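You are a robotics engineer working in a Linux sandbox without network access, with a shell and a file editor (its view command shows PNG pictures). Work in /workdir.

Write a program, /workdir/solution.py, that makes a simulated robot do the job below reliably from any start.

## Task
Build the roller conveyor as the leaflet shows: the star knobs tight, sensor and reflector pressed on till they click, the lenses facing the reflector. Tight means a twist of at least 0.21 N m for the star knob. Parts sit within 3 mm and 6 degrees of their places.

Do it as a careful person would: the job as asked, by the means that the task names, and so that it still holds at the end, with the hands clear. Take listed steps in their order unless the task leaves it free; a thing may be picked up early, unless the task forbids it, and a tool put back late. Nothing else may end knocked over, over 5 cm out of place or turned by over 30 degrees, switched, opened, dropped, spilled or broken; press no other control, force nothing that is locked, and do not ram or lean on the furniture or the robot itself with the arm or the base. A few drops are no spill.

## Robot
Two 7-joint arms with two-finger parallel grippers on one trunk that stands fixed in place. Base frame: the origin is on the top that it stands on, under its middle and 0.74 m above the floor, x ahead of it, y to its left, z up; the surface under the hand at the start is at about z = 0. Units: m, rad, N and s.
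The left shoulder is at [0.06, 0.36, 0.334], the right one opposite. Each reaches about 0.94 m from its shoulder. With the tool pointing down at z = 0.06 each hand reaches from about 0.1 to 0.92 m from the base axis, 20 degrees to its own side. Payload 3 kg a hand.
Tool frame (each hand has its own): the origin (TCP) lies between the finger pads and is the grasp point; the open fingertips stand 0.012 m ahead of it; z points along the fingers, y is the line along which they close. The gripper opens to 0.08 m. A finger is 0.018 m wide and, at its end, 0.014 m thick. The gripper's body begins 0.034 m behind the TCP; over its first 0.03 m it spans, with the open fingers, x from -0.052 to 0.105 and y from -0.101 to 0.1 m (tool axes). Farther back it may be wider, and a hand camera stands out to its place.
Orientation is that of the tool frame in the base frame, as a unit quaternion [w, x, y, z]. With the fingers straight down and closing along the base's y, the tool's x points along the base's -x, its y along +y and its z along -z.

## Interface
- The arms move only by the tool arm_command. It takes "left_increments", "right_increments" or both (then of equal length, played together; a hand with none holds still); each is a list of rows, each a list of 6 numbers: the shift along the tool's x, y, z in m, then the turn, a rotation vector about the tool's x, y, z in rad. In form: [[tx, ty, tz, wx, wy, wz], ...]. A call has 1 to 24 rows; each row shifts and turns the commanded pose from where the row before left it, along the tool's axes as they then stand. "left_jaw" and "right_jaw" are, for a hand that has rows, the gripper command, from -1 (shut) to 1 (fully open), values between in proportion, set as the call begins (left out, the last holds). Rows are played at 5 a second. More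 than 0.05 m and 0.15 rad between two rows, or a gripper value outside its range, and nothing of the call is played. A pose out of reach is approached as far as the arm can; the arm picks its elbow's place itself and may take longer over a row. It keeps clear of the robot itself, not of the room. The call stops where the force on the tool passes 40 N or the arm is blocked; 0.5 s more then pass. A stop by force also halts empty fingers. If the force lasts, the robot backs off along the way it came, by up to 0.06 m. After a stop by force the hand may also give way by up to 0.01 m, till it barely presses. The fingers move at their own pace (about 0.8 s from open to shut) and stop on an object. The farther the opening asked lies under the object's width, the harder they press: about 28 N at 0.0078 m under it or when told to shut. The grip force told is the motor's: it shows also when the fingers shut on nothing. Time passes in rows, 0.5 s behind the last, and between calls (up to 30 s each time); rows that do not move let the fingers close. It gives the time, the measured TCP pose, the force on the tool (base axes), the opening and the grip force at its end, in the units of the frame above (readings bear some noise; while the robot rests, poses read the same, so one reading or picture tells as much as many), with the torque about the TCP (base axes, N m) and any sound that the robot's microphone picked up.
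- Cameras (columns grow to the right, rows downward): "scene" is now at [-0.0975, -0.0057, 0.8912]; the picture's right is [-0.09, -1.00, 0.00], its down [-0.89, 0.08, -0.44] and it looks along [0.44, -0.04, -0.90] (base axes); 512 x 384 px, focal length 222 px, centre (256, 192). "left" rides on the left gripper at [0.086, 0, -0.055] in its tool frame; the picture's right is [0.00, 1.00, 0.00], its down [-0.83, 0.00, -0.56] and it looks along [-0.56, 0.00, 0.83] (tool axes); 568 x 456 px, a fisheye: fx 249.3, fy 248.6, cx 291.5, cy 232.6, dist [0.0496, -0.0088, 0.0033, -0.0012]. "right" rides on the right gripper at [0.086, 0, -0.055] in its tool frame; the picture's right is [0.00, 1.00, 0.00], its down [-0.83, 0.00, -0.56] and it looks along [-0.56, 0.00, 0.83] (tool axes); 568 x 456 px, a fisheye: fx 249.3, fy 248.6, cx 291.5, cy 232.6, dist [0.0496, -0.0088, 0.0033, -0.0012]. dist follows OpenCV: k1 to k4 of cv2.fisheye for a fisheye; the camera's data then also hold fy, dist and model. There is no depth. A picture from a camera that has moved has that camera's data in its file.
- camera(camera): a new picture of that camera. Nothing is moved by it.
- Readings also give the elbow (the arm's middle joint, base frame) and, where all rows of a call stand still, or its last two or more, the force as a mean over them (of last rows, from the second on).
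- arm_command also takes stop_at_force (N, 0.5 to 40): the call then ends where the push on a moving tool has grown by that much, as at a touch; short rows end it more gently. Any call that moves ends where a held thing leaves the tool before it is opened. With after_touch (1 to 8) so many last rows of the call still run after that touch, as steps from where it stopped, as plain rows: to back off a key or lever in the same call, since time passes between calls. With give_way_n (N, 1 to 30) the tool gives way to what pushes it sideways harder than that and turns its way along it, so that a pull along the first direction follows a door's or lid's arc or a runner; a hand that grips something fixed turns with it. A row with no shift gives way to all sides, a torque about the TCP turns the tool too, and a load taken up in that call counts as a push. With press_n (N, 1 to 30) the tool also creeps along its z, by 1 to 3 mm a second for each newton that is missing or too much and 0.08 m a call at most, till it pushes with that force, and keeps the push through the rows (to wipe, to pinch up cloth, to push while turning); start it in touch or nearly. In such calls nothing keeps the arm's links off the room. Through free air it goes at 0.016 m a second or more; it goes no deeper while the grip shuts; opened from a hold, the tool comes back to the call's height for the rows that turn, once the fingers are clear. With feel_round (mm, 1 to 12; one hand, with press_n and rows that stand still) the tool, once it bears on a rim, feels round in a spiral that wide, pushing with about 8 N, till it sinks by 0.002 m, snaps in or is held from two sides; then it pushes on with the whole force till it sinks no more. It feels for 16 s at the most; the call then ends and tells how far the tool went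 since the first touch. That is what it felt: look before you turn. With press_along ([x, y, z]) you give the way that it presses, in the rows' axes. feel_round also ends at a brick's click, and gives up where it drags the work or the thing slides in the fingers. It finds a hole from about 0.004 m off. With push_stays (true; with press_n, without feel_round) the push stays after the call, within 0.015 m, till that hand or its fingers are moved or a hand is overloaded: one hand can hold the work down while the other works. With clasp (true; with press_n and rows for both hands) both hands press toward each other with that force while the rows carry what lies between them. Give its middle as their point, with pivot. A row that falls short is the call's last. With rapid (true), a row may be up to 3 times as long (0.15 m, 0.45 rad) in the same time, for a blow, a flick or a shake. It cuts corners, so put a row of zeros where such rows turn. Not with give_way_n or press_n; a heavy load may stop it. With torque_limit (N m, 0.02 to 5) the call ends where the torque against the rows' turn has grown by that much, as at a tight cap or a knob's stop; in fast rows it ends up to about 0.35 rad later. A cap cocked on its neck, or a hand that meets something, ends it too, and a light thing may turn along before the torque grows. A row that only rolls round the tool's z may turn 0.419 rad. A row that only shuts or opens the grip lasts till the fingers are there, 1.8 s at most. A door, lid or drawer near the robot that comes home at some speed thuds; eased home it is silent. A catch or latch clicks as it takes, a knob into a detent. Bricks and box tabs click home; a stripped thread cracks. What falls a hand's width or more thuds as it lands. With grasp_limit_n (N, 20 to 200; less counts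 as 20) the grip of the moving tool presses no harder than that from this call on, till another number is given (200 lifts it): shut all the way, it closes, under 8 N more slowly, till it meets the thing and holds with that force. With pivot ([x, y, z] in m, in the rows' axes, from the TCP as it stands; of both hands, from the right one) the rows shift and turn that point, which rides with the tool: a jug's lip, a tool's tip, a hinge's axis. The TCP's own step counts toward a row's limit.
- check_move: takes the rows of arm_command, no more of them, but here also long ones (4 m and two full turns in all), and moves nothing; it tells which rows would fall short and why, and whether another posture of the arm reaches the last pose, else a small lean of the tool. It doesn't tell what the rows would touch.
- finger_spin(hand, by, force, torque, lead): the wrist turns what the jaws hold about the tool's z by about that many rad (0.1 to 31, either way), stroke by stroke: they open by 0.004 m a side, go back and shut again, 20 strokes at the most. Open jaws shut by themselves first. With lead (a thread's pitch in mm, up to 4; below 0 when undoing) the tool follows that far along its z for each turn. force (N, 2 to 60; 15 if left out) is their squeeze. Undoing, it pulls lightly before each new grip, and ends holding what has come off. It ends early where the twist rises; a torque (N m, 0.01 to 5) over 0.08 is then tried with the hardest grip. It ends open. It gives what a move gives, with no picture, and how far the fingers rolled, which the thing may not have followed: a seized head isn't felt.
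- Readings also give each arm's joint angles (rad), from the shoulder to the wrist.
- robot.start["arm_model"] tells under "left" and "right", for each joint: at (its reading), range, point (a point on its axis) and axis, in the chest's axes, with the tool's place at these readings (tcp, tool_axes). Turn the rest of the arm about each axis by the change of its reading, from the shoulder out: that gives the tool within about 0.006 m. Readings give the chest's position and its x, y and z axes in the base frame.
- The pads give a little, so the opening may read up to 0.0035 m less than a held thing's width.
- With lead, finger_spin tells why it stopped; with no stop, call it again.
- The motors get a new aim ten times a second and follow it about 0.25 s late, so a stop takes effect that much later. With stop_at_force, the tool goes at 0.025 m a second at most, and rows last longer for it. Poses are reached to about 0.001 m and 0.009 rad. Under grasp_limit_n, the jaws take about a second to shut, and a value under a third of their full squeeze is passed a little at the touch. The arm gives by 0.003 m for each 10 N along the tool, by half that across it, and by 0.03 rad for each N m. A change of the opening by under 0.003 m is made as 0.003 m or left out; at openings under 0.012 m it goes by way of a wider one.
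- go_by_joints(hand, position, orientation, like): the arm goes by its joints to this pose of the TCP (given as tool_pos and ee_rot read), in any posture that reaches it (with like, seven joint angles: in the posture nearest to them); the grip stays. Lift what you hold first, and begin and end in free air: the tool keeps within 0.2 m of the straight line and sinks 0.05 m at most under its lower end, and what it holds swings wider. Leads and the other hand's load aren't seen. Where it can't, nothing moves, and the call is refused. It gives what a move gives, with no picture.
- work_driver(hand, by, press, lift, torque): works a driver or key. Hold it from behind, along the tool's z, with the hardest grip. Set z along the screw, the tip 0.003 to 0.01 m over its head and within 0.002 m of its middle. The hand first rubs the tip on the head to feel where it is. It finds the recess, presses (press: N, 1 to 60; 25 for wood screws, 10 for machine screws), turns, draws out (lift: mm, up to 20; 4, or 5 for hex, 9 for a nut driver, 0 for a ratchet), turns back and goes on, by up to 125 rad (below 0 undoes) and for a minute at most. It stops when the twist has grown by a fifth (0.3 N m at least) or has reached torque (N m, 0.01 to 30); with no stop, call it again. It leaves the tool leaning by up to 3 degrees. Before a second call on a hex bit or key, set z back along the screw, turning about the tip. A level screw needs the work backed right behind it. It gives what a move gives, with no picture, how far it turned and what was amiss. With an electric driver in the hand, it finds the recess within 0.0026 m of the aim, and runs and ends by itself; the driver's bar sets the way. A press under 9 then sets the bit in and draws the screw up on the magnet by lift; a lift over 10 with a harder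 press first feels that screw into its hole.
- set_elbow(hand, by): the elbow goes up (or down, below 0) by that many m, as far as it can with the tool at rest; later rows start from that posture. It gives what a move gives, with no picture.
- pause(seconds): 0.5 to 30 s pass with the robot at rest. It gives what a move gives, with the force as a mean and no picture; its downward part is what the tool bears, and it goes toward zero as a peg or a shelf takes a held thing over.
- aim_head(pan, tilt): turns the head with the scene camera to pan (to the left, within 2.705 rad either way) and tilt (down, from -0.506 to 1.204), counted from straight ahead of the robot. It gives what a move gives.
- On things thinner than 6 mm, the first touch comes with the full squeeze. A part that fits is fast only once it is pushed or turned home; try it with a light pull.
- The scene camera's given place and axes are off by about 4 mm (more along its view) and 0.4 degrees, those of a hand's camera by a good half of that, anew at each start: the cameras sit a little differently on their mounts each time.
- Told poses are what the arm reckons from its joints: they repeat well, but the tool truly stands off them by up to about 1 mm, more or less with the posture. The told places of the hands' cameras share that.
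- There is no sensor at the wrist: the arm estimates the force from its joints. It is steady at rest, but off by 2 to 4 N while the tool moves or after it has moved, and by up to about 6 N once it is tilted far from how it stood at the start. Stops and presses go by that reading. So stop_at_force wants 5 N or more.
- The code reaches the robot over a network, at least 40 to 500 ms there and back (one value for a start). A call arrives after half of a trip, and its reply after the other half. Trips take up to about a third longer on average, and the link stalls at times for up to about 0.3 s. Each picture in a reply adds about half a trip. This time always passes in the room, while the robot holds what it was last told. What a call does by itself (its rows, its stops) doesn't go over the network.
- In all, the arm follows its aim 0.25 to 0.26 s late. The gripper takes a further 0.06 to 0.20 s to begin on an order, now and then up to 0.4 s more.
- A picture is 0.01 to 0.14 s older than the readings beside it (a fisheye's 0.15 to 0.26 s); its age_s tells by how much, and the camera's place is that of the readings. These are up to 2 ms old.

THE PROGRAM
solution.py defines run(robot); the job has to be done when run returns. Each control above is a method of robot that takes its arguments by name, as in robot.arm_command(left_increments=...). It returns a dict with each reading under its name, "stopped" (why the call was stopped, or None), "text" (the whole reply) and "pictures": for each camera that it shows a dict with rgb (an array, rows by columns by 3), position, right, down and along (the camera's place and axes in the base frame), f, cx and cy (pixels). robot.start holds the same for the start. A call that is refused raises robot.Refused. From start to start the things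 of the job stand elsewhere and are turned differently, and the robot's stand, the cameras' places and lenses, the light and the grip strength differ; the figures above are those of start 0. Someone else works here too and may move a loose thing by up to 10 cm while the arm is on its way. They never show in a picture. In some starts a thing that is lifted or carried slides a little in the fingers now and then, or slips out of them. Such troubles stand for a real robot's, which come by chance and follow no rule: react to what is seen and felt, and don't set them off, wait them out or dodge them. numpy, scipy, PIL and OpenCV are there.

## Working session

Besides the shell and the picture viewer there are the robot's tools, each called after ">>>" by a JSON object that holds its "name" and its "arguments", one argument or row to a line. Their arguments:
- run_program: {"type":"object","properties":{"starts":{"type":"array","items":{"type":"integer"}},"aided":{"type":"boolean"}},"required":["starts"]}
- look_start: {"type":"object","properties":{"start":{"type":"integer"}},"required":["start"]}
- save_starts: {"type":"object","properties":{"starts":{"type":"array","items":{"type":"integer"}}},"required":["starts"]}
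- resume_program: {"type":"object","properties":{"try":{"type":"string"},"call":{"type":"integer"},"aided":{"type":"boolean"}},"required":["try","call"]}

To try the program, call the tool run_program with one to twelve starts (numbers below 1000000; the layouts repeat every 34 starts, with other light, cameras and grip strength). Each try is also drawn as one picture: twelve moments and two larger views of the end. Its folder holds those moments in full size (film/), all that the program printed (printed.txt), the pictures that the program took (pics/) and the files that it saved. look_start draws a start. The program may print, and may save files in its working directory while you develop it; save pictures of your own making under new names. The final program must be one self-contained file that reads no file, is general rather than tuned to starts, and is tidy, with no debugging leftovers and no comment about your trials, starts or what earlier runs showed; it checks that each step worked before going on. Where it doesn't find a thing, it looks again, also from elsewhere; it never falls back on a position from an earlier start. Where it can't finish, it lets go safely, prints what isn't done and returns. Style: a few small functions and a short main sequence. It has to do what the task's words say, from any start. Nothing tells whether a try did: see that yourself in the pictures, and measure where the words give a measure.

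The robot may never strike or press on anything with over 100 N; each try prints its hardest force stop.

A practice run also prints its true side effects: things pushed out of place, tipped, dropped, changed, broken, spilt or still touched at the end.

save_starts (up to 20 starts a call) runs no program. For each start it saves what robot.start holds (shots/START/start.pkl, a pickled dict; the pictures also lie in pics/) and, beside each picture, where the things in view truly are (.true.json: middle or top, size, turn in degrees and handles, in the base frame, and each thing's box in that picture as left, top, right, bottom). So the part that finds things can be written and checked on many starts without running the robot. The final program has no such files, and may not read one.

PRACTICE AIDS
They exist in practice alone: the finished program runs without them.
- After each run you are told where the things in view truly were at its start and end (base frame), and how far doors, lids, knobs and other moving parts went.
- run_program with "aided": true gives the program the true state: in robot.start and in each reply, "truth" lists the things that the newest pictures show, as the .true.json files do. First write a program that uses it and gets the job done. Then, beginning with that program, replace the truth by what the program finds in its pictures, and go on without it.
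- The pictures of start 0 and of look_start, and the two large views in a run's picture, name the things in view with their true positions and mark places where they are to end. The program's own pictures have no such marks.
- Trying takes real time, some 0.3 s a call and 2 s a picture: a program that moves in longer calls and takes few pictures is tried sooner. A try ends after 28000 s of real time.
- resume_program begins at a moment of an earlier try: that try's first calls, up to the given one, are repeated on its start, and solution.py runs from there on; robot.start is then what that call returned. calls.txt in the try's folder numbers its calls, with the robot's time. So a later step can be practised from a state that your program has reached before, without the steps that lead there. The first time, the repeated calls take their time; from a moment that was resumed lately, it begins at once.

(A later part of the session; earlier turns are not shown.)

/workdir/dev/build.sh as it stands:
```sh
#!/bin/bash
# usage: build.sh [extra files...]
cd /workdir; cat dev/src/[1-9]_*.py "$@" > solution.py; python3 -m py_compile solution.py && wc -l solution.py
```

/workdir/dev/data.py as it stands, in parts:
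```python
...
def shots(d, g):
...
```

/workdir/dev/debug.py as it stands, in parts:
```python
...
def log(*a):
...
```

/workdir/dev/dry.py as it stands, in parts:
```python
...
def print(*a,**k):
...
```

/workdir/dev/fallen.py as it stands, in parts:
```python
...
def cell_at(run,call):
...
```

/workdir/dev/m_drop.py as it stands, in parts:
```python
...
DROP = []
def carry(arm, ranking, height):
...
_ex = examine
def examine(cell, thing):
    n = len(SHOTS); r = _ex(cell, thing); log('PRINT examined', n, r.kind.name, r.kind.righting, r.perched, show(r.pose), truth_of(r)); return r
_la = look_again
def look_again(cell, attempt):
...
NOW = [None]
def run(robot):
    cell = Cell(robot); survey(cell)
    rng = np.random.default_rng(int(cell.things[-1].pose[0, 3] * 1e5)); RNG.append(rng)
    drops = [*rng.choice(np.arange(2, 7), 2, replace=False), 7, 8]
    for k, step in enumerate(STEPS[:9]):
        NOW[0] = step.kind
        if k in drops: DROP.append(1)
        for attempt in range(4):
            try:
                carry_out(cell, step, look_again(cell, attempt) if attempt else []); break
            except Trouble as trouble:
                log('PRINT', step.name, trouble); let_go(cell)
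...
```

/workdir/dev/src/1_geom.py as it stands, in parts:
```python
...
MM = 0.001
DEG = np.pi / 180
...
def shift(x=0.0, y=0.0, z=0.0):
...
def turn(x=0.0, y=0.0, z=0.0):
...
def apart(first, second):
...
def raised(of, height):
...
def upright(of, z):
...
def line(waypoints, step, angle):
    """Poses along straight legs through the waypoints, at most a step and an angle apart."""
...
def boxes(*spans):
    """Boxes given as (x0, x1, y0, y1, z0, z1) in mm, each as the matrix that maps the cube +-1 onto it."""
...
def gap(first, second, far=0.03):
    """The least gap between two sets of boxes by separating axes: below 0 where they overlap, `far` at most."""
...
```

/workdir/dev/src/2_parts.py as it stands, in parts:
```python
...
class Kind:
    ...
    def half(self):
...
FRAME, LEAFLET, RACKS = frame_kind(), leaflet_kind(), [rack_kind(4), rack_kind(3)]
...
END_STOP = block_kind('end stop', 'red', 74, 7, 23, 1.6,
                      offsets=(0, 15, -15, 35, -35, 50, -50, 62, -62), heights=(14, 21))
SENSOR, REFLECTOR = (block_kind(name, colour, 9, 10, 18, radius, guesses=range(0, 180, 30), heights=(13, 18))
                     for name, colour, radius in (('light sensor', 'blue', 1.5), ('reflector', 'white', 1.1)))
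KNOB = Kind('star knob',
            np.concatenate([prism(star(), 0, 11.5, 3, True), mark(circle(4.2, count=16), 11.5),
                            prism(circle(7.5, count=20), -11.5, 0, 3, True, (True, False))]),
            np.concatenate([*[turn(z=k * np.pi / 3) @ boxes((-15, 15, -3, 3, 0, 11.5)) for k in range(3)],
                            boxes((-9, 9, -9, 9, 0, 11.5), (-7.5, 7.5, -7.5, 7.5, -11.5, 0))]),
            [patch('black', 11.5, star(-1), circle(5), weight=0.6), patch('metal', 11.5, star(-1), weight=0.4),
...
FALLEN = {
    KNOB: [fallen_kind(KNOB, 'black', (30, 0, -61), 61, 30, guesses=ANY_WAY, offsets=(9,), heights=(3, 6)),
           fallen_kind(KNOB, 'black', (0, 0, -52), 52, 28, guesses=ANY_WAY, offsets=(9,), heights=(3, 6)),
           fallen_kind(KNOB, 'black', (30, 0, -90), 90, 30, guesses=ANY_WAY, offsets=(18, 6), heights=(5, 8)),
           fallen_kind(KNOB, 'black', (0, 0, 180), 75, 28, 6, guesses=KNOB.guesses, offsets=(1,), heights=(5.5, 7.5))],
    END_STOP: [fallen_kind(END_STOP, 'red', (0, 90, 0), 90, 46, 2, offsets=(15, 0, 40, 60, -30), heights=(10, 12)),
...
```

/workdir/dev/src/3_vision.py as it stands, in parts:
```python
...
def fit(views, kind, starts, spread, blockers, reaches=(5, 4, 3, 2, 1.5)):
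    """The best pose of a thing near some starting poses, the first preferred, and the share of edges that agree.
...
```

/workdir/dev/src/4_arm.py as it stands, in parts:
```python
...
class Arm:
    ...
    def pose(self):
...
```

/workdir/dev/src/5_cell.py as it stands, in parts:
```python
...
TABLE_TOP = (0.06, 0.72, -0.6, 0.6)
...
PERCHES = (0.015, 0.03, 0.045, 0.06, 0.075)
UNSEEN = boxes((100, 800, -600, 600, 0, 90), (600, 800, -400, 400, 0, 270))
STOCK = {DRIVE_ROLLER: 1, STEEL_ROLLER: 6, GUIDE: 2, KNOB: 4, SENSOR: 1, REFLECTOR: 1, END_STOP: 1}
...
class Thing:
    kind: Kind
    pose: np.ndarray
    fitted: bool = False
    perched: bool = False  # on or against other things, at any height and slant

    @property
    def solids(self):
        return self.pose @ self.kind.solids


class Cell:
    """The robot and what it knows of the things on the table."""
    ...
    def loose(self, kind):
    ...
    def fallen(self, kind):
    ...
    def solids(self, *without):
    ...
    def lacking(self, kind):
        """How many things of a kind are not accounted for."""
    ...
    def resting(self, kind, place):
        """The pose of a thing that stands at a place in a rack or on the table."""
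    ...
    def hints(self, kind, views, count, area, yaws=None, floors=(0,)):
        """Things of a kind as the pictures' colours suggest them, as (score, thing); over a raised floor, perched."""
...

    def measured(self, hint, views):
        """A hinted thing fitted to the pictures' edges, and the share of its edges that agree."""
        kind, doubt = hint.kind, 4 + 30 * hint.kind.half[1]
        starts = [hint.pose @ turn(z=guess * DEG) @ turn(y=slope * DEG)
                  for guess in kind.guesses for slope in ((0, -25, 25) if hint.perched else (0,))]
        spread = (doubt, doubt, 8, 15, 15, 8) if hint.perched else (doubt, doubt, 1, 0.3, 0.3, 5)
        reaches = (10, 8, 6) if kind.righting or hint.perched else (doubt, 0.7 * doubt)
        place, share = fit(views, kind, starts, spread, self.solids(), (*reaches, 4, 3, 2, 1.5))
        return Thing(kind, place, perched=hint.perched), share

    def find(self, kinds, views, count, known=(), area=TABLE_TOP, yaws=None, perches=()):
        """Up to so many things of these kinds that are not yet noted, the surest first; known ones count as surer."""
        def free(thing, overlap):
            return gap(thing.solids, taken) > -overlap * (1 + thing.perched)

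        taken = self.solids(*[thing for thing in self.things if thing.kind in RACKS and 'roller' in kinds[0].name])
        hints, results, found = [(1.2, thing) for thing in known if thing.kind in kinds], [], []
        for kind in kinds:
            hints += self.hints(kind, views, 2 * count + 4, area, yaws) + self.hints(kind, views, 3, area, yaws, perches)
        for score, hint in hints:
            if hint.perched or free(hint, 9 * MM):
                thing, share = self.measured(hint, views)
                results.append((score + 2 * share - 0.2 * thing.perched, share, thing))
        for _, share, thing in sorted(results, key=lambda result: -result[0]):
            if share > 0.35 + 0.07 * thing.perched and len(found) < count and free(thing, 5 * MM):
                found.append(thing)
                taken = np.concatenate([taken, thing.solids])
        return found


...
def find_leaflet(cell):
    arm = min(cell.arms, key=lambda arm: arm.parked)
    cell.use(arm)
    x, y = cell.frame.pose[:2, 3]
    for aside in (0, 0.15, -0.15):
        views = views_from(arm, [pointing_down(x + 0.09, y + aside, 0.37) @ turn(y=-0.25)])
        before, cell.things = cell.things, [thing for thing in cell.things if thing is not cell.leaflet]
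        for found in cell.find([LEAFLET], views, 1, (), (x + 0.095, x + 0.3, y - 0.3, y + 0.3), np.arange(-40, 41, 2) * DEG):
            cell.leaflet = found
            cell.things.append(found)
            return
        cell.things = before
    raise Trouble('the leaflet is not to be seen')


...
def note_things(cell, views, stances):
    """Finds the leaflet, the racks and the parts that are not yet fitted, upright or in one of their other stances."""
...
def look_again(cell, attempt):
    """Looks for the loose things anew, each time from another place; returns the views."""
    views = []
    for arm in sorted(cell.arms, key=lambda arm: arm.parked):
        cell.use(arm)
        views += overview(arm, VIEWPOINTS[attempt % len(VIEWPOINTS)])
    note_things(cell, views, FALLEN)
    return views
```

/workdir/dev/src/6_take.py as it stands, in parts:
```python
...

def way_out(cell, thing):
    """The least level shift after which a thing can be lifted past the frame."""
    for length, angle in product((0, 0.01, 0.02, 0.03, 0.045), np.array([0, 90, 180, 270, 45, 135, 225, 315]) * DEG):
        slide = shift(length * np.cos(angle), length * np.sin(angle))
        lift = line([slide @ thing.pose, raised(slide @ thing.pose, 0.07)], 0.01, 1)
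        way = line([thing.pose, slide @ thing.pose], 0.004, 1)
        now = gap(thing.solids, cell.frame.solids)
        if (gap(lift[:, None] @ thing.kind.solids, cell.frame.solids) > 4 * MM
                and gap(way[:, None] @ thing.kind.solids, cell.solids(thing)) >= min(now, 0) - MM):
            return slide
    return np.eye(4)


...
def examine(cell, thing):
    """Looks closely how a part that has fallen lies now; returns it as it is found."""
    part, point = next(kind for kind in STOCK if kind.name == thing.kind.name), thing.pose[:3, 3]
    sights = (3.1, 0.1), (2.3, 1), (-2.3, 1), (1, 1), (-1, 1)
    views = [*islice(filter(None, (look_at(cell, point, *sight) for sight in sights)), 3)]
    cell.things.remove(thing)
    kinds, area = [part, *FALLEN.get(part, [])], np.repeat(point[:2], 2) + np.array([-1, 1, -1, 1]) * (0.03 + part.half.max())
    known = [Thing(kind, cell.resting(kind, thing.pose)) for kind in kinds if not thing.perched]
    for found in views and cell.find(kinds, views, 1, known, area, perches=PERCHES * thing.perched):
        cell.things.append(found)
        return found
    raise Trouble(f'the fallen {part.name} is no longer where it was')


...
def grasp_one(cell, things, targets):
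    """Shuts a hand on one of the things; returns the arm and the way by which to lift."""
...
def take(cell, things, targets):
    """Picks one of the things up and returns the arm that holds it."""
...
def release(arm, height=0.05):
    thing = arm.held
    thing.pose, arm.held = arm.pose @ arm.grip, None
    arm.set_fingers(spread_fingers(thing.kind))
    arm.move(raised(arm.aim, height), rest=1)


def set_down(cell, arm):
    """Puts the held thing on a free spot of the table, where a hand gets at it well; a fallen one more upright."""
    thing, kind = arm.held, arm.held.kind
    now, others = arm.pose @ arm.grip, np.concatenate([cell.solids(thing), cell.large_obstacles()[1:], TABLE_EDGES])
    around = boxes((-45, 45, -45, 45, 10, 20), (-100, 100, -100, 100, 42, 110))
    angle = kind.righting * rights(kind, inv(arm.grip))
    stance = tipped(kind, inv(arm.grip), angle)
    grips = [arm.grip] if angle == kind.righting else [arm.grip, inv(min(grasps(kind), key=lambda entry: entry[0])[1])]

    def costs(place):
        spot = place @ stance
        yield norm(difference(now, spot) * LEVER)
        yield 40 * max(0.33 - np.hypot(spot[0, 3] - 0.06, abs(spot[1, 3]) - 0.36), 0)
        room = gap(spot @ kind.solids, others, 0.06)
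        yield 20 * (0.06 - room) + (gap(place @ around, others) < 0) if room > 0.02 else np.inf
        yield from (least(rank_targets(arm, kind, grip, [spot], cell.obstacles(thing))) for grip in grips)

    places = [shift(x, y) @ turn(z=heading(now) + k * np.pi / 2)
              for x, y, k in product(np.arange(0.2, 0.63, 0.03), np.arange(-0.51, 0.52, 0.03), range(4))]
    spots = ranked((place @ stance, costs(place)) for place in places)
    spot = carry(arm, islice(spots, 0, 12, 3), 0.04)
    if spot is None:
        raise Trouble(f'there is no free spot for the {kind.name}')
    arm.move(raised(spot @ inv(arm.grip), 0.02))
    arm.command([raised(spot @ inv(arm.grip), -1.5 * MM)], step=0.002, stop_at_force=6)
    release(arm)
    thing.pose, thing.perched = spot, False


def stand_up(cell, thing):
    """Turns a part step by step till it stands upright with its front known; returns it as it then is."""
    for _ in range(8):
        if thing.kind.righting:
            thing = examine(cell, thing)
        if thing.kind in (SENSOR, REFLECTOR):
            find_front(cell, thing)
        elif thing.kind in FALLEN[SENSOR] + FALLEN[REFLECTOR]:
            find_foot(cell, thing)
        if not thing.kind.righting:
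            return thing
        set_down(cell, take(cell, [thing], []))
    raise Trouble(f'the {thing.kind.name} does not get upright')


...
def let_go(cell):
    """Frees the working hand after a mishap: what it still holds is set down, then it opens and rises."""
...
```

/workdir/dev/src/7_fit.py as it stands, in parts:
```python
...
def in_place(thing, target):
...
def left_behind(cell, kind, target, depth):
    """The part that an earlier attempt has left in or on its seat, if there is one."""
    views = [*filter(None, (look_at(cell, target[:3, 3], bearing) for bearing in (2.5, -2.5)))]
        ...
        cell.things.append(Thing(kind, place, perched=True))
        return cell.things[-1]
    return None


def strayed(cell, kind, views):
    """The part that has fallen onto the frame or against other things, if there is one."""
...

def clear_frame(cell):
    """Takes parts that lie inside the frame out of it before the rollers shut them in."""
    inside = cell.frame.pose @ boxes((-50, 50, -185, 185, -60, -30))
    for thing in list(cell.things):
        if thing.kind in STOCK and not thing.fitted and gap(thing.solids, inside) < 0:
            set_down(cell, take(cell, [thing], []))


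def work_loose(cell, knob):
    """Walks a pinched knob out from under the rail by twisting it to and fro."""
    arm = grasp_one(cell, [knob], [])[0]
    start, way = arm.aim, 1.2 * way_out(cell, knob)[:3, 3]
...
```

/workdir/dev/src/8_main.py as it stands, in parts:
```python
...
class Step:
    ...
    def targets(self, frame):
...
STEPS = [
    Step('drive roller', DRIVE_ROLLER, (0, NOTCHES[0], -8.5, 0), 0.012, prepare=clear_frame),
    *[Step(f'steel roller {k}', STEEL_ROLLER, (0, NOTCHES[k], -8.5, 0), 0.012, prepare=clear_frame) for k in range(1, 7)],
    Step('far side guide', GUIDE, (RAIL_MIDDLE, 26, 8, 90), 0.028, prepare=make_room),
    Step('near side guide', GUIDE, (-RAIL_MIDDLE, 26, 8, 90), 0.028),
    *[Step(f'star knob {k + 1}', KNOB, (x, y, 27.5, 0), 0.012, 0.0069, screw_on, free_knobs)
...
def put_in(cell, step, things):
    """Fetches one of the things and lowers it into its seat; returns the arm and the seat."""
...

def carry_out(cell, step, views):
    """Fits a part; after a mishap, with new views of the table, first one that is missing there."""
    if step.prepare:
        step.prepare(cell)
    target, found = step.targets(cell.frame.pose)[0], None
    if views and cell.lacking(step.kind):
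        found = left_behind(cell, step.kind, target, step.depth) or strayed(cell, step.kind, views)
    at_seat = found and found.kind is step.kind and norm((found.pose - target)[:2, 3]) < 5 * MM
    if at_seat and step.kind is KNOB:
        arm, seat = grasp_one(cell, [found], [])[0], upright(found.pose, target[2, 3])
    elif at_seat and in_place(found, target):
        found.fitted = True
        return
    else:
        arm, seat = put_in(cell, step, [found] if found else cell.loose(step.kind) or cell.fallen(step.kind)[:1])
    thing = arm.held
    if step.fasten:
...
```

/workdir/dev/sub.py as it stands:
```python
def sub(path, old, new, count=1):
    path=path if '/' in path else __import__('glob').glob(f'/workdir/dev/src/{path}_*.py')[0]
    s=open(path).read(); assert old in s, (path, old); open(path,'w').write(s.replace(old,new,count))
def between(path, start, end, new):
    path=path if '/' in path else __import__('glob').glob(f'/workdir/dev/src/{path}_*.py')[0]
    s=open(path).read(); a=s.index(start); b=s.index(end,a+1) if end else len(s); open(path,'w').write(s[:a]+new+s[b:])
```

```bash
cd /workdir; cat > /tmp/ed.py <<'E'
from sub import *
sub('5','''    perched: bool = False  # on or against other things, at any height and slant
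''','''    perched: bool = False  # on or against other things, at any height and slant
    unsure: bool = False  # to be looked at closely before it is taken
''')
sub('5','''    note_things(cell, views, FALLEN)
    return views''','''    before = [thing for thing in cell.things if not thing.unsure and not thing.perched]
    note_things(cell, views, FALLEN)
    for thing in cell.things:
        thing.unsure = bool(thing.kind.righting) or all(apart(thing.pose, old.pose) > 4 * MM for old in before)
    return views''')
sub('5','''        before, cell.things = cell.things, [thing for thing in cell.things if thing is not cell.leaflet]
        for found in cell.find([LEAFLET], views, 1, (), (x + 0.095, x + 0.3, y - 0.3, y + 0.3), np.arange(-40, 41, 2) * DEG):
            cell.leaflet = found
            cell.things.append(found)
            return
        cell.things = before
''','''        before, cell.things = cell.things, [thing for thing in cell.things if thing.fitted]
        found = cell.find([LEAFLET], views, 1, (), (x + 0.095, x + 0.3, y - 0.3, y + 0.3), np.arange(-40, 41, 2) * DEG)
        cell.things = [thing for thing in before if not found or thing is not cell.leaflet] + found
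        if found:
            cell.leaflet = found[0]
            return
''')
sub('6','''    known = [Thing(kind, cell.resting(kind, thing.pose)) for kind in kinds if not thing.perched]
    for found in views and cell.find(kinds, views, 1, known, area, perches=PERCHES * thing.perched):''','''    known = [Thing(kind, cell.resting(kind, thing.pose)) for kind in kinds if not thing.perched]
    perches = PERCHES if gap(thing.solids, cell.solids(), 0.05) < 0.04 else ()
    for found in views and cell.find(kinds, views, 1, known, area, perches=perches):''')
sub('6','''        if thing.kind.righting:
            thing = examine(cell, thing)''','''        if thing.unsure:
            thing = examine(cell, thing)''')
sub('6','''    thing.pose, thing.perched = spot, False''','''    thing.pose, thing.perched, thing.unsure = spot, False, bool(kind.righting)''')
between('7','def strayed','\n\ndef clear_frame','''def track_down(cell, step, views):
    """Looks closely at parts that have turned up at new places, and for a missing one on its seat and on other things."""
    kind = step.kind
    for thing in cell.loose(kind) + cell.fallen(kind):
        with suppress(Trouble):
            if thing.unsure:
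                examine(cell, thing)
    if views and cell.lacking(kind):
        left_behind(cell, kind, step.targets(cell.frame.pose)[0], step.depth)
        for _, hint in cell.hints(kind, views, 4, TABLE_TOP, floors=PERCHES[1::2]) if cell.lacking(kind) else []:
            cell.things.append(hint)
            with suppress(Trouble):
                return examine(cell, hint)
''')
sub('7','''    """The part that an earlier attempt has left in or on its seat, if there is one."""''','''    """Notes the part that an earlier attempt has left in or on its seat, if there is one."""''')
sub('7','''        return cell.things[-1]
    return None
''','')
between('7','def way_out' if 0 else 'def clear_frame','\n\ndef work_loose','''def clear_frame(cell):
    """Takes parts that lie inside the frame out of it before the rollers shut them in."""
    inside = cell.frame.pose @ boxes((-50, 50, -185, 185, -60, -30))
    for thing in list(cell.things):
        if thing.kind in STOCK and not thing.fitted and not thing.perched and gap(thing.solids, inside) < 0:
            set_down(cell, take(cell, [thing], []))
''')
between('8','def carry_out','    thing = arm.held','''def carry_out(cell, step, views):
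    """Fits a part, first of all one that a mishap has left on the frame or on other things."""
    track_down(cell, step, views)
    if step.prepare:
        step.prepare(cell)
    target, parts = step.targets(cell.frame.pose)[0], cell.loose(step.kind) + cell.fallen(step.kind)
    odd = [thing for thing in parts if thing.perched or thing.unsure][:1]
    at_seat = odd and odd[0].kind is step.kind and norm((odd[0].pose - target)[:2, 3]) < 5 * MM
    if at_seat and step.kind is KNOB:
        arm, seat = grasp_one(cell, odd, [])[0], upright(odd[0].pose, target[2, 3])
    elif at_seat and in_place(odd[0], target):
        odd[0].fitted = True
        return
    else:
        arm, seat = put_in(cell, step, odd or cell.loose(step.kind) or parts[:1])
''')
between('6','def way_out','        lift = line','''def way_out(cell, thing):
    """The least shift, level or up its own slope, after which a thing can be lifted past the frame."""
    ways = [(np.cos(angle), np.sin(angle), 0) for angle in np.array([0, 90, 180, 270, 45, 135, 225, 315]) * DEG]
    ways += [thing.pose[:3, 0] * np.sign(thing.pose[2, 0])] * thing.perched
    for length, way in product((0, 0.01, 0.02, 0.03, 0.045), np.array(ways)):
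        slide = shift(*length * way)
''')
E
PYTHONPATH=dev python3 /tmp/ed.py; grep -n "def way_out" -A16 dev/src/6_take.py
```

```text
45:def way_out(cell, thing):
46-    """The least shift, level or up its own slope, after which a thing can be lifted past the frame."""
47-    ways = [(np.cos(angle), np.sin(angle), 0) for angle in np.array([0, 90, 180, 270, 45, 135, 225, 315]) * DEG]
48-    ways += [thing.pose[:3, 0] * np.sign(thing.pose[2, 0])] * thing.perched
49-    for length, way in product((0, 0.01, 0.02, 0.03, 0.045), np.array(ways)):
50-        slide = shift(*length * way)
51-        lift = line([slide @ thing.pose, raised(slide @ thing.pose, 0.07)], 0.01, 1)
52-        way = line([thing.pose, slide @ thing.pose], 0.004, 1)
53-        now = gap(thing.solids, cell.frame.solids)
54-        if (gap(lift[:, None] @ thing.kind.solids, cell.frame.solids) > 4 * MM
55-                and gap(way[:, None] @ thing.kind.solids, cell.solids(thing)) >= min(now, 0) - MM):
56-            return slide
57-    return np.eye(4)
58-
59-
60-def pinched(cell, thing):
61-    """A knob is a little higher than the gap under the rails, and jams if it stands partly under one."""
```

```bash
cd /workdir; cat > /tmp/ed.py <<'E'
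from sub import *
between('6','def way_out','\n\ndef pinched','''def way_out(cell, thing):
    """The least shift, level or up its own slope, after which a thing can be lifted past the frame."""
    ways = [(np.cos(angle), np.sin(angle), 0) for angle in np.array([0, 90, 180, 270, 45, 135, 225, 315]) * DEG]
    ways += [thing.pose[:3, 0] * np.sign(thing.pose[2, 0])] * thing.perched
    touch = min(gap(thing.solids, cell.frame.solids), 0) - MM
    for length, way in product((0, 0.01, 0.02, 0.03, 0.045), np.array(ways)):
        slide = shift(*length * way)
        lift = line([slide @ thing.pose, raised(slide @ thing.pose, 0.07)], 0.01, 1)
        path = line([thing.pose, slide @ thing.pose], 0.004, 1)
        if (gap(lift[:, None] @ thing.kind.solids, cell.frame.solids) > (touch if thing.perched else 4 * MM)
                and gap(path[:, None] @ thing.kind.solids, cell.solids(thing)) >= touch):
            return slide
    return np.eye(4)
''')
sub('8',"at_seat = odd and odd[0].kind is step.kind and","at_seat = odd and odd[0].perched and odd[0].kind is step.kind and")
E
PYTHONPATH=dev python3 /tmp/ed.py
cat > /tmp/e5.py <<'E'
exec(open('/workdir/dev/perch.py').read())
_m=Cell.measured; SH={}
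def m(self,h,v):
    r=_m(self,h,v); SH[id(r[0])]=r; return r
Cell.measured=m
for s in [(125,129,127),(126,130,128)][int(sys.argv[1])]:
    run=f'035_start{s}'; V,_=shots('runs/'+run,globals()); L=open(f'runs/{run}/log.txt').read()
    for mm in re.finditer(r'#(\d+)\] find (.*?) \[(\d+), (\d+), (\d+)\] ',L):
        call=int(mm.group(1)); name=mm.group(2); n=int(mm.group(3)); c=cell_at(run,call-3)
        t=[t for t in c.things if t.kind.name==name and not t.fitted][-1]
        T=[u for v in V[n-5:n+3] for u in v.truth or [] if u['name']==name]
        it=iter(V[n:n+3]); look_at=lambda *a:next(it,None); t0=time.time(); p=t.pose[:3,3]
        near=min([norm(p-u['centre']) for u in T],default=9)
        try:
            r=examine(c,t); u=min(T,key=lambda u:norm(r.pose[:3,3]-u['centre'])) if T else dict(centre=0,tilt=0)
            o=f"r{r.kind.righting} {r.perched} sh{SH[id(r)][1]:.2f} d{norm(r.pose[:3,3]-u['centre'])*1e3:.0f} tilt{u['tilt']} {(r.pose[:3,3]*1e3).round()}"
        except Trouble: o='none'
        print(s,n,name[-6:],f'near {near*1e3:.0f}:',o,f'{time.time()-t0:.0f}s',flush=True)
E
export OMP_NUM_THREADS=1; (timeout 560 python3 /tmp/e5.py 0 > /tmp/o0 2>&1 & timeout 560 python3 /tmp/e5.py 1 > /tmp/o1 2>&1; wait); cat /tmp/o0 /tmp/o1
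```

```text
125 94 r knob near 123: none 3s
125 97 r knob near 10: r75 False sh0.52 d1 tilt180 [437.  17.  11.] 20s
125 100 r knob near 6: r75 False sh0.61 d1 tilt180 [436.  17.  11.] 19s
125 111 d stop near 1: r90 True sh0.56 d8 tilt77 [434.  64.  71.] 6s
125 114 d stop near 1: r90 True sh0.57 d8 tilt77 [434.  64.  71.] 6s
125 120 d stop near 16: none 1s
125 153 lector near 521: none 1s
125 156 lector near 466: none 6s
129 41 roller near 9: none 3s
129 69 roller near 137: none 3s
129 86 roller near 136: none 3s
129 89 roller near 36: none 2s
129 108 roller near 39: none 2s
129 111 roller near 164: none 2s
126 33 roller near 153: none 3s
126 36 roller near 148: none 3s
126 67 roller near 165: none 3s
126 70 roller near 82: none 3s
126 80 roller near 147: none 2s
126 83 roller near 36: none 3s
126 93 roller near 323: none 0s
126 96 roller near 450: none 0s
126 114 r knob near 66: r61 False sh0.48 d2 tilt61 [367. 146.  14.] 21s
126 117 r knob near 59: r90 False sh0.45 d16 tilt61 [354. 136.  14.] 22s
126 137 d stop near 4: r90 True sh0.54 d11 tilt87 [432. -83.  28.] 5s
126 140 d stop near 2: r90 True sh0.61 d2 tilt87 [429. -73.  27.] 6s
130 101  guide near 2: r0 True sh0.88 d1 tilt175 [383.  71.  82.] 4s
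130 121  guide near 1: r0 True sh0.64 d1 tilt6 [477.  42.  71.] 4s
130 140  guide near 2: none 4s
130 152  guide near 1: none 4s
130 172 r knob near 291: none 3s
130 175 r knob near 64: none 3s
130 186 d stop near 6: none 6s
130 208 r knob near 281: none 3s
130 211 r knob near 277: none 3s
130 222 lector near 289: none 7s
128 68 r knob near 275: none 2s
128 71 r knob near 266: none 2s
128 82 d stop near 67: r0 True sh0.59 d27 tilt33 [363. -86.  74.] 6s
128 93 sensor near 539: none 0s
128 96 sensor near 736: none 0s
```

```bash
cd /workdir; cat > /tmp/ed.py <<'E'
from sub import *
between('5','    def measured','    def find(','''    def measured(self, hint, views):
        """A hinted thing fitted to the pictures' edges, and the share of its edges that agree."""
        kind, doubt, place = hint.kind, 4 + 30 * hint.kind.half[1], hint.pose
        spread = (doubt, doubt, 8, 15, 15, 8) if hint.perched else (doubt, doubt, 1, 0.3, 0.3, 5)
        reaches = (10, 8, 6) if kind.righting or hint.perched else (doubt, 0.7 * doubt)
        for changes in [[turn(z=guess * DEG) for guess in kind.guesses], *[SLANTS, SLANTS] * hint.perched]:
            place, share = fit(views, kind, [place @ change for change in changes], spread, self.solids(),
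                               (*reaches, 4, 3, 2, 1.5))
        return Thing(kind, place, perched=hint.perched), share

''')
sub('5','''UNSEEN =''','''SLANTS = [np.eye(4), *[change for way in (1, -1) for change in (shift(way * 0.01), turn(x=way * 0.45), turn(y=way * 0.45))]]
UNSEEN =''')
E
PYTHONPATH=dev python3 /tmp/ed.py
sed -i 's/        it=iter/        if near>.07: continue\n        it=iter/' /tmp/e5.py; python3 - <<'E'
s=open('/tmp/e5.py').read()
s=s.replace("        if near>.07: continue\n","").replace("        try:\n","        if near>.07 and n%3: continue\n        try:\n")
open('/tmp/e5.py','w').write(s)
E
export OMP_NUM_THREADS=1; (timeout 560 python3 /tmp/e5.py 0 > /tmp/o0 2>&1 & timeout 560 python3 /tmp/e5.py 1 > /tmp/o1 2>&1; wait); cat /tmp/o0 /tmp/o1
```

```text
125 97 r knob near 10: r75 False sh0.52 d1 tilt180 [437.  17.  11.] 17s
125 100 r knob near 6: r75 False sh0.61 d1 tilt180 [436.  17.  11.] 18s
125 111 d stop near 1: r90 True sh0.68 d1 tilt77 [441.  65.  71.] 14s
125 114 d stop near 1: r90 True sh0.70 d1 tilt77 [441.  65.  71.] 14s
125 120 d stop near 16: none 1s
125 153 lector near 521: none 1s
125 156 lector near 466: r90 True sh0.43 d471 tilt2 [616. 480.  45.] 7s
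129 41 roller near 9: r0 True sh0.60 d1 tilt30 [ 456. -168.   28.] 4s
129 69 roller near 137: none 4s
129 89 roller near 36: none 2s
129 108 roller near 39: none 2s
129 111 roller near 164: none 2s
126 33 roller near 153: none 3s
126 36 roller near 148: none 4s
126 83 roller near 36: none 4s
126 93 roller near 323: none 0s
126 96 roller near 450: none 0s
126 114 r knob near 66: r61 False sh0.48 d2 tilt61 [367. 146.  14.] 19s
126 117 r knob near 59: r90 False sh0.45 d16 tilt61 [354. 136.  14.] 20s
126 137 d stop near 4: r90 True sh0.67 d2 tilt87 [429. -73.  26.] 10s
126 140 d stop near 2: r90 True sh0.62 d2 tilt87 [429. -72.  27.] 13s
130 101  guide near 2: r0 True sh0.89 d1 tilt175 [383.  71.  82.] 6s
130 121  guide near 1: r0 True sh0.83 d1 tilt6 [477.  42.  71.] 7s
130 140  guide near 2: r0 True sh0.54 d1 tilt92 [376. -36.  78.] 7s
130 152  guide near 1: r0 True sh0.51 d5 tilt87 [348. -50.  76.] 6s
130 175 r knob near 64: none 3s
130 186 d stop near 6: r90 True sh0.62 d1 tilt32 [348. 183.  83.] 14s
130 222 lector near 289: none 8s
128 82 d stop near 67: r0 True sh0.82 d1 tilt33 [386. -80.  60.] 15s
128 93 sensor near 539: none 0s
128 96 sensor near 736: none 0s
```

```bash
cd /workdir; PYTHONPATH=dev python3 - <<'E'
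from sub import *
sub('5',"0.35 + 0.07 * thing.perched","0.35 + 0.12 * thing.perched")
between('dev/m_drop.py',"    drops = [*rng",None,'''    drops = [*rng.choice(np.arange(1, 7), 2, replace=False), 7 + rng.integers(2)]
    for k, step in enumerate(STEPS[:9]):
        NOW[0] = step.kind
        if k in drops: DROP.append(1)
        for attempt in range(4):
            try:
                carry_out(cell, step, look_again(cell, attempt) if attempt else []); break
            except Trouble as trouble:
                log('PRINT', step.name, trouble); let_go(cell)
        else:
            log('PRINT GAVE UP'); break
    for kind in (KNOB, END_STOP, SENSOR, KNOB):
        NOW[0] = kind; log('STEP', kind.name); step = next(s for s in STEPS if s.kind is kind); DROP[:] = []
        if cell.lacking(kind): continue
        try:
            arm = take(cell, cell.loose(kind)[:1], []); DROP[:] = [1]; carry(arm, [], 0)
        except (Trouble, IndexError) as trouble:
            let_go(cell)
        for attempt in range(1, 3):
            try:
                track_down(cell, step, look_again(cell, attempt))
                odd = [t for t in cell.loose(kind) + cell.fallen(kind) if t.perched]
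                if not odd:
                    log('PRINT not perched', cell.lacking(kind), [(t.kind.righting, np.round(t.pose[:3, 3] * 1e3)) for t in cell.fallen(kind)]); break
                found = stand_up(cell, odd[0])
                if found.perched: set_down(cell, take(cell, [found], []))
                log('PRINT UP', kind.name, np.round(found.pose[:3, 3] * 1e3)); break
            except Trouble as trouble:
                log('PRINT', trouble); let_go(cell)
''')
sub('dev/m_drop.py',"    n = len(SHOTS); r = _ex(cell, thing); log(","    n = len(SHOTS); log('PRINT examining', n, np.round(thing.pose[:3, 3] * 1e3)); r = _ex(cell, thing); log(")
E
dev/build.sh dev/m_drop.py dev/debug.py; export OMP_NUM_THREADS=1; nohup nice python3 dev/fallen.py $(cd runs; ls -d 032*) > /tmp/fallen_new.txt 2>&1 &
```

```text
1981 solution.py
```

>>> {"name": "run_program", "arguments": {
  "starts": [125,126,127,128,129,131],
  "aided": true
}}

```text
start 125: the program ran to its end; ended at 1048 s after 482 calls; force stops 0; side effects: none; picture: runs/036_start125/film.png
truly, at the start (base frame, m): drive roller middle [0.426, 0.397, 0.02], turned -93.0 degrees; steel roller middle [0.38, 0.399, 0.02], turned -93.0 degrees; steel roller middle [0.472, 0.394, 0.02], turned -93.0 degrees; steel roller middle [0.518, 0.391, 0.02], turned -93.0 degrees; steel roller middle [0.378, -0.308, 0.02], turned -60.0 degrees; steel roller middle [0.418, -0.285, 0.02], turned -60.0 degrees; steel roller middle [0.458, -0.262, 0.02], turned -60.0 degrees; side guide middle [0.199, 0.096, 0.008], turned -89.0 degrees; side guide middle [0.258, 0.069, 0.008], turned -83.0 degrees; end stop middle [0.229, -0.196, 0.023], turned -17.0 degrees; star knob middle [0.29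, 0.336, 0.012], turned -95.0 degrees; star knob middle [0.406, -0.039, 0.012], turned -108.0 degrees; star knob middle [0.336, 0.26, 0.012], turned -117.0 degrees; star knob middle [0.29, -0.238, 0.012], turned -100.0 degrees; light sensor middle [0.181, -0.298, 0.018], turned -84.0 degrees; reflector middle [0.307, 0.455, 0.018], turned -79.0 degrees
truly, at the end (base frame, m): drive roller middle [0.407, 0.213, 0.052], turned 180.0 degrees; steel roller middle [0.437, 0.053, 0.012], turned 116.0 degrees; steel roller middle [0.472, 0.394, 0.02], turned -93.0 degrees; steel roller middle [0.518, 0.391, 0.02], turned -93.0 degrees; steel roller middle [0.378, -0.308, 0.02], turned -60.0 degrees; steel roller middle [0.418, -0.285, 0.02], turned -60.0 degrees; steel roller middle [0.458, -0.262, 0.02], turned -60.0 degrees; side guide middle [0.188, 0.097, 0.008], turned -95.0 degrees; side guide middle [0.258, 0.069, 0.008], turned -83.0 degrees; end stop middle [0.38, -0.515, 0.074], turned -174.0 degrees; star knob middle [0.29, 0.336, 0.012], turned -95.0 degrees; star knob middle [0.621, 0.359, 0.012], turned 72.0 degrees; star knob middle [0.349, 0.459, 0.014], turned -56.0 degrees; star knob middle [0.309, -0.191, 0.012], turned -100.0 degrees; light sensor middle [0.387, 0.116, 0.01], turned -78.0 degrees; reflector middle [0.307, 0.455, 0.018], turned -79.0 degrees

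start 126: the program ran to its end; ended at 1817 s after 980 calls; force stops 1, the hardest at 40 N; side effects: none; picture: runs/036_start126/film.png
truly, at the start (base frame, m): drive roller middle [0.494, 0.373, 0.02], turned -90.0 degrees; steel roller middle [0.448, 0.373, 0.02], turned -90.0 degrees; steel roller middle [0.54, 0.374, 0.02], turned -90.0 degrees; steel roller middle [0.586, 0.374, 0.02], turned -90.0 degrees; steel roller middle [0.439, -0.278, 0.02], turned -89.0 degrees; steel roller middle [0.485, -0.277, 0.02], turned -89.0 degrees; steel roller middle [0.531, -0.277, 0.02], turned -89.0 degrees; side guide middle [0.206, 0.107, 0.008], turned -89.0 degrees; side guide middle [0.28, 0.069, 0.008], turned -93.0 degrees; end stop middle [0.167, -0.207, 0.023], turned 16.0 degrees; star knob middle [0.185, 0.328, 0.012], turned -66.0 degrees; star knob middle [0.291, -0.168, 0.012], turned -73.0 degrees; star knob middle [0.363, 0.314, 0.012], turned -109.0 degrees; star knob middle [0.289, -0.275, 0.012], turned -54.0 degrees; light sensor middle [0.233, -0.31, 0.018], turned -80.0 degrees; reflector middle [0.288, 0.366, 0.018], turned -70.0 degrees
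truly, at the end (base frame, m): drive roller middle [0.407, 0.213, 0.052], turned -180.0 degrees; steel roller middle [0.407, 0.165, 0.052], turned 180.0 degrees; steel roller middle [0.394, -0.143, 0.027], turned -47.0 degrees; steel roller middle [0.407, 0.117, 0.052], turned 0.0 degrees; steel roller middle [0.407, 0.069, 0.052], turned 0.0 degrees; steel roller middle [0.408, 0.021, 0.052], turned 0.0 degrees; steel roller middle [0.408, -0.027, 0.052], turned 0.0 degrees; side guide middle [0.206, 0.107, 0.008], turned -89.0 degrees; side guide middle [0.28, 0.069, 0.008], turned -93.0 degrees; star knob middle [0.31, -0.026, 0.014], turned -89.0 degrees; star knob middle [0.291, -0.168, 0.012], turned -73.0 degrees; star knob middle [0.382, 0.092, 0.059], turned 125.0 degrees; star knob middle [0.289, -0.275, 0.012], turned -54.0 degrees; reflector middle [0.288, 0.366, 0.018], turned -70.0 degrees; roller holder middle [0.485, -0.278, 0.011], turned -89.0 degrees; leaflet middle [0.664, 0.036, 0.133], turned -94.0 degrees

start 127: the program ran to its end; ended at 954 s after 460 calls; force stops 0; side effects: none; picture: runs/036_start127/film.png
truly, at the start (base frame, m): drive roller middle [0.441, 0.396, 0.02], turned -75.0 degrees; steel roller middle [0.397, 0.384, 0.02], turned -75.0 degrees; steel roller middle [0.485, 0.408, 0.02], turned -75.0 degrees; steel roller middle [0.53, 0.42, 0.02], turned -75.0 degrees; steel roller middle [0.42, -0.334, 0.02], turned -62.0 degrees; steel roller middle [0.461, -0.312, 0.02], turned -62.0 degrees; steel roller middle [0.502, -0.291, 0.02], turned -62.0 degrees; side guide middle [0.193, 0.097, 0.008], turned -88.0 degrees; side guide middle [0.252, 0.021, 0.008], turned -89.0 degrees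; end stop middle [0.165, -0.226, 0.023], turned 36.0 degrees; star knob middle [0.17, 0.291, 0.012], turned -109.0 degrees; star knob middle [0.291, -0.179, 0.012], turned -115.0 degrees; star knob middle [0.301, 0.315, 0.012], turned -65.0 degrees; star knob middle [0.269, -0.233, 0.012], turned -99.0 degrees; light sensor middle [0.293, -0.301, 0.018], turned -109.0 degrees; reflector middle [0.229, 0.293, 0.018], turned -66.0 degrees
truly, at the end (base frame, m): drive roller middle [0.408, 0.213, 0.052], turned -180.0 degrees; steel roller middle [0.461, 0.091, 0.012], turned 92.0 degrees; steel roller middle [0.485, 0.408, 0.02], turned -75.0 degrees; steel roller middle [0.529, 0.42, 0.02], turned -75.0 degrees; steel roller middle [0.42, -0.334, 0.02], turned -62.0 degrees; steel roller middle [0.461, -0.312, 0.02], turned -62.0 degrees; steel roller middle [0.502, -0.291, 0.02], turned -62.0 degrees; side guide middle [0.193, 0.097, 0.008], turned -88.0 degrees; side guide middle [0.252, 0.021, 0.008], turned -89.0 degrees; end stop middle [0.38, -0.469, 0.074], turned 175.0 degrees; star knob middle [0.17, 0.291, 0.012], turned -109.0 degrees; star knob middle [0.291, -0.179, 0.012], turned -115.0 degrees; star knob middle [0.398, 0.159, 0.013], turned -18.0 degrees; star knob middle [0.359, 0.138, 0.014], turned -76.0 degrees; light sensor middle [0.392, -0.022, 0.009], turned -87.0 degrees; reflector middle [0.229, 0.293, 0.018], turned -66.0 degrees

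start 128: the program ran to its end; ended at 1315 s after 585 calls; force stops 0; side effects: none; picture: runs/036_start128/film.png
truly, at the start (base frame, m): drive roller middle [0.428, 0.427, 0.02], turned -113.0 degrees; steel roller middle [0.385, 0.445, 0.02], turned -113.0 degrees; steel roller middle [0.47, 0.409, 0.02], turned -113.0 degrees; steel roller middle [0.512, 0.391, 0.02], turned -113.0 degrees; steel roller middle [0.348, -0.329, 0.02], turned -83.0 degrees; steel roller middle [0.394, -0.323, 0.02], turned -83.0 degrees; steel roller middle [0.439, -0.317, 0.02], turned -83.0 degrees; side guide middle [0.163, 0.014, 0.008], turned -79.0 degrees; side guide middle [0.249, 0.019, 0.008], turned -98.0 degrees; end stop middle [0.165, -0.231, 0.023], turned -5.0 degrees; star knob middle [0.233, 0.296, 0.012], turned -91.0 degrees; star knob middle [0.382, -0.165, 0.012], turned -98.0 degrees; star knob middle [0.236, 0.228, 0.012], turned -84.0 degrees; star knob middle [0.286, -0.286, 0.012], turned -81.0 degrees; light sensor middle [0.228, -0.207, 0.018], turned -76.0 degrees; reflector middle [0.235, 0.341, 0.018], turned -120.0 degrees
truly, at the end (base frame, m): drive roller middle [0.407, 0.213, 0.052], turned -180.0 degrees; steel roller middle [0.243, 0.033, 0.028], turned -13.0 degrees; steel roller middle [0.469, 0.409, 0.02], turned -113.0 degrees; steel roller middle [0.512, 0.391, 0.02], turned -113.0 degrees; steel roller middle [0.348, -0.329, 0.02], turned -83.0 degrees; steel roller middle [0.394, -0.323, 0.02], turned -83.0 degrees; steel roller middle [0.439, -0.317, 0.02], turned -83.0 degrees; side guide middle [0.134, 0.011, 0.008], turned -72.0 degrees; side guide middle [0.248, 0.012, 0.008], turned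 -98.0 degrees; star knob middle [0.233, 0.296, 0.012], turned -91.0 degrees; star knob middle [0.376, 0.15, 0.012], turned -53.0 degrees; star knob middle [0.236, 0.228, 0.012], turned -84.0 degrees; star knob middle [0.383, 0.037, 0.012], turned 128.0 degrees; light sensor middle [0.363, 0.119, 0.01], turned 75.0 degrees; leaflet middle [0.647, 0.052, 0.133], turned -95.0 degrees; roller holder middle [0.448, 0.418, 0.011], turned -113.0 degrees

start 129: the program ran to its end; ended at 2191 s after 1116 calls; force stops 0; side effects: none; picture: runs/036_start129/film.png
truly, at the start (base frame, m): drive roller middle [0.513, 0.295, 0.02], turned -96.0 degrees; steel roller middle [0.468, 0.3, 0.02], turned -96.0 degrees; steel roller middle [0.559, 0.29, 0.02], turned -96.0 degrees; steel roller middle [0.605, 0.285, 0.02], turned -96.0 degrees; steel roller middle [0.423, -0.402, 0.02], turned -91.0 degrees; steel roller middle [0.469, -0.402, 0.02], turned -91.0 degrees; steel roller middle [0.515, -0.403, 0.02], turned -91.0 degrees; side guide middle [0.204, -0.008, 0.008], turned -92.0 degrees; side guide middle [0.264, -0.057, 0.008], turned -89.0 degrees; end stop middle [0.228, -0.376, 0.023], turned 4.0 degrees; star knob middle [0.384, 0.251, 0.012], turned -112.0 degrees; star knob middle [0.358, -0.302, 0.012], turned -69.0 degrees; star knob middle [0.365, 0.155, 0.012], turned -113.0 degrees; star knob middle [0.203, -0.245, 0.012], turned -72.0 degrees; light sensor middle [0.183, -0.384, 0.018], turned -113.0 degrees; reflector middle [0.159, 0.172, 0.018], turned -98.0 degrees
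truly, at the end (base frame, m): drive roller middle [0.408, 0.113, 0.052], turned 0.0 degrees; steel roller middle [0.407, 0.065, 0.052], turned -180.0 degrees; steel roller middle [0.408, -0.079, 0.052], turned 0.0 degrees; steel roller middle [0.407, -0.127, 0.052], turned 0.0 degrees; steel roller middle [0.408, 0.017, 0.052], turned 0.0 degrees; steel roller middle [0.407, -0.031, 0.052], turned 0.0 degrees; steel roller middle [0.407, -0.175, 0.052], turned -180.0 degrees; side guide middle [0.39, -0.31, 0.046], turned -70.0 degrees; side guide middle [0.484, -0.031, 0.068], turned 90.0 degrees; end stop middle [0.221, -0.129, 0.007], turned -28.0 degrees; star knob middle [0.384, 0.251, 0.012], turned -112.0 degrees; star knob middle [0.358, -0.302, 0.012], turned -69.0 degrees; star knob middle [0.438, -0.105, 0.059], turned 122.0 degrees; light sensor middle [0.382, 0.093, 0.068], turned -46.0 degrees; reflector middle [0.159, 0.172, 0.018], turned -98.0 degrees; leaflet middle [0.65, -0.084, 0.133], turned -96.0 degrees

start 131: the program ran to its end; ended at 1587 s after 826 calls; force stops 0; side effects: none; picture: runs/036_start131/film.png
truly, at the start (base frame, m): drive roller middle [0.508, 0.383, 0.02], turned -78.0 degrees; steel roller middle [0.463, 0.374, 0.02], turned -78.0 degrees; steel roller middle [0.553, 0.393, 0.02], turned -78.0 degrees; steel roller middle [0.598, 0.403, 0.02], turned -78.0 degrees; steel roller middle [0.369, -0.255, 0.02], turned -98.0 degrees; steel roller middle [0.415, -0.261, 0.02], turned -98.0 degrees; steel roller middle [0.46, -0.267, 0.02], turned -98.0 degrees; side guide middle [0.204, 0.084, 0.008], turned -83.0 degrees; side guide middle [0.284, 0.069, 0.008], turned -95.0 degrees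; end stop middle [0.123, -0.172, 0.023], turned -15.0 degrees; star knob middle [0.377, 0.318, 0.012], turned -86.0 degrees; star knob middle [0.382, -0.038, 0.012], turned -58.0 degrees; star knob middle [0.327, 0.291, 0.012], turned -118.0 degrees; star knob middle [0.208, -0.211, 0.012], turned -89.0 degrees; light sensor middle [0.287, -0.3, 0.018], turned -101.0 degrees; reflector middle [0.297, 0.375, 0.018], turned -110.0 degrees
truly, at the end (base frame, m): drive roller middle [0.407, 0.213, 0.052], turned 0.0 degrees; steel roller middle [0.408, 0.165, 0.052], turned 180.0 degrees; steel roller middle [0.408, 0.117, 0.052], turned 0.0 degrees; steel roller middle [0.407, 0.069, 0.052], turned 180.0 degrees; steel roller middle [0.621, -0.299, 0.012], turned 0.0 degrees; steel roller middle [0.385, 0.023, 0.042], turned 142.0 degrees; steel roller middle [0.561, -0.42, 0.012], turned -180.0 degrees; side guide middle [0.204, 0.084, 0.008], turned -83.0 degrees; side guide middle [0.284, 0.069, 0.008], turned -95.0 degrees; end stop middle [0.402, -0.03, 0.039], turned 180.0 degrees; star knob middle [0.377, 0.318, 0.012], turned -86.0 degrees; star knob middle [0.381, 0.51, 0.012], turned -58.0 degrees; star knob middle [0.327, 0.291, 0.012], turned -118.0 degrees; star knob middle [0.452, 0.191, 0.059], turned 158.0 degrees; light sensor middle [0.422, 0.035, 0.01], turned 17.0 degrees; reflector middle [0.297, 0.375, 0.018], turned -110.0 degrees
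```

```bash
cd /workdir
for s in 125 126 127 128 129 131; do echo == $s; grep -h PRINT runs/036_start$s/log.txt | grep -v "test drop\|examining" | awk '/GAVE UP/{print; exit} /dropped star/{exit} {print}' | sed 's/PRINT //; s/steel roller/R/g; s/array//; s/^\[ *[0-9.]* //' | cut -c1-125; done; grep -c '\*\*' /tmp/fallen_new.txt; grep -o '\*\*[^|]\{0,28\}' /tmp/fallen_new.txt | head -20; wc /tmp/fallen_new.txt
```

```text
== 125
#101] dropped R [392.53  36.72 134.52]
#121] again 23 set()
#133] examined 28 R 0 False [437.7   53.07  12.45][  0.06  -0.05 116.  ] (([437.,  53.,  12.]), 75)
#133] R 1 no hand gets at the R
#153] again 31 {('R', (0.518, 0.391, 0.02), 0)}
#153] R 1 no hand gets at the R
#172] again 36 set()
#172] R 1 no hand gets at the R
#174] GAVE UP
== 126
#95] dropped R [ 436.58 -115.96  161.47]
#115] again 26 {('R', (0.394, -0.143, 0.027), 105)}
#264] R 6 no loose R is to be seen
#283] again 69 {('R', (0.394, -0.143, 0.027), 105)}
#339] R 6 no loose R is to be seen
#359] again 88 {('R', (0.394, -0.143, 0.027), 105)}
#417] R 6 no loose R is to be seen
#436] again 107 {('R', (0.394, -0.143, 0.027), 105)}
#502] R 6 no loose R is to be seen
#504] GAVE UP
== 127
#81] dropped R [363.39 -33.63 148.82]
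#101] again 20 {('R', (0.46, 0.088, 0.013), 19)}
#113] examined 25 R 0 False [459.45  88.14  13.15][-0.06  0.08 93.75] (([460.,  88.,  13.]), 19)
#113] R 1 no hand gets at the R
#134] again 28 set()
#134] R 1 no hand gets at the R
#153] again 33 set()
#153] R 1 no hand gets at the R
#155] GAVE UP
== 128
#80] dropped R [324.62  53.05 143.1 ]
#100] again 20 {('R', (0.394, -0.323, 0.02), 0), ('R', (0.242, 0.042, 0.028), 124)}
#109] examined 25 R 0 False [ 440.09 -318.03   21.7 ][ 0.17 -0.13 97.28] (([ 439., -317.,   20.]), 0)
#124] examined 28 R 0 True [243.64  42.39  29.69][ -7.08 -68.45 154.03] (([242.,  42.,  28.]), 124)
#137] R 1 the fingers do not get round the R
#159] again 33 {('R', (0.243, 0.038, 0.028), 109)}
#171] examined 38 R 0 True [244.62  38.94  29.64][ -4.6  -42.09 162.6 ] (([243.,  38.,  28.]), 109)
#184] R 1 the fingers do not get round the R
#206] again 43 {('R', (0.439, -0.317, 0.02), 0)}
#218] examined 48 R 0 True [244.01  35.85  29.73][ -4.29 -39.47 163.01] (([243.,  35.,  28.]), 109)
#228] R 1 the fingers do not get round the R
#230] GAVE UP
== 129
#126] dropped R [ 318.13 -120.92  146.82]
#148] again 32 set()
#160] examined 37 R 0 False [202.76 -33.83  11.93][ 0.18 -0.29 62.72] (([203., -34.,  13.]), 13)
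#246] dropped R [413.74 102.66 168.22]
#268] again 61 {('R', (0.411, 0.09, 0.077), 4)}
#322] R 6 no loose R is to be seen
#345] again 79 {('R', (0.411, 0.09, 0.077), 4)}
#421] R 6 no loose R is to be seen
#444] again 101 {('R', (0.411, 0.09, 0.077), 4)}
#493] examined 114 R 0 True [412.43  90.31  76.11][19.73 20.67 92.16] (([411.,  90.,  77.]), 4)
#524] examined 123 side guide 0 False [175.22  -4.9    6.79][-0.45 -0.08 74.49] (([174.,  -6.,   8.]), 0)
#550] dropped side guide [ 339.42 -196.88  130.32]
#569] again 130 {('side guide', (0.391, -0.309, 0.046), 86)}
#654] near side guide no loose side guide is to be seen
#673] again 156 {('side guide', (0.391, -0.309, 0.046), 86)}
#688] examined 163 side guide 0 True [495.18 -92.19  21.44][-2.09 -1.53 90.13] []
#688] near side guide no hand gets at the side guide
#707] again 166 {('side guide', (0.391, -0.309, 0.046), 86)}
#722] examined 173 side guide 0 True [495.95 -95.02  22.11][-0.97 -1.03 89.79] []
#722] near side guide no hand gets at the side guide
#742] again 176 {('side guide', (0.391, -0.309, 0.046), 86)}
#757] examined 183 side guide 0 True [494.85 -95.03  21.27][-2.45 -2.01 90.04] []
#757] near side guide no hand gets at the side guide
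#759] GAVE UP
== 131
#156] dropped R [398.28   8.39 167.3 ]
#177] again 41 {('R', (0.381, 0.024, 0.043), 144)}
#249] R 4 the right hand was held up: stopped in row 2 (right hand): the force on the tool changed by as much as was asked; t
#276] again 63 {('R', (0.381, 0.024, 0.043), 144), ('R', (0.561, -0.42, 0.012), 4)}
#300] examined 71 R 0 True [ 670.  -178.4   78. ][-38.19  18.24 157.96] []
#356] R 4 no hand gets at the R
#379] again 88 {('R', (0.381, 0.024, 0.043), 144), ('R', (0.561, -0.42, 0.012), 4)}
#484] R 4 the right hand was held up: stopped in row 2 (right hand): the force on the tool changed by as much as was asked; t
#493] GAVE UP
4
**r knob 60/0 d123 
**r knob 90/0 d408 
**sensor 90/0 d335 
**r knob 180/0 d33 
**sensor 0/180 d63 
**lector 90/0 d134 
**r knob 180/0 d203 
**sensor 90/90 d352 
**lector 90/99 d915 35s
**r knob 180/0 d74 
**r knob 180/0 d132 
**lector 90/90 d34 
  16  171 1012 /tmp/fallen_new.txt
```

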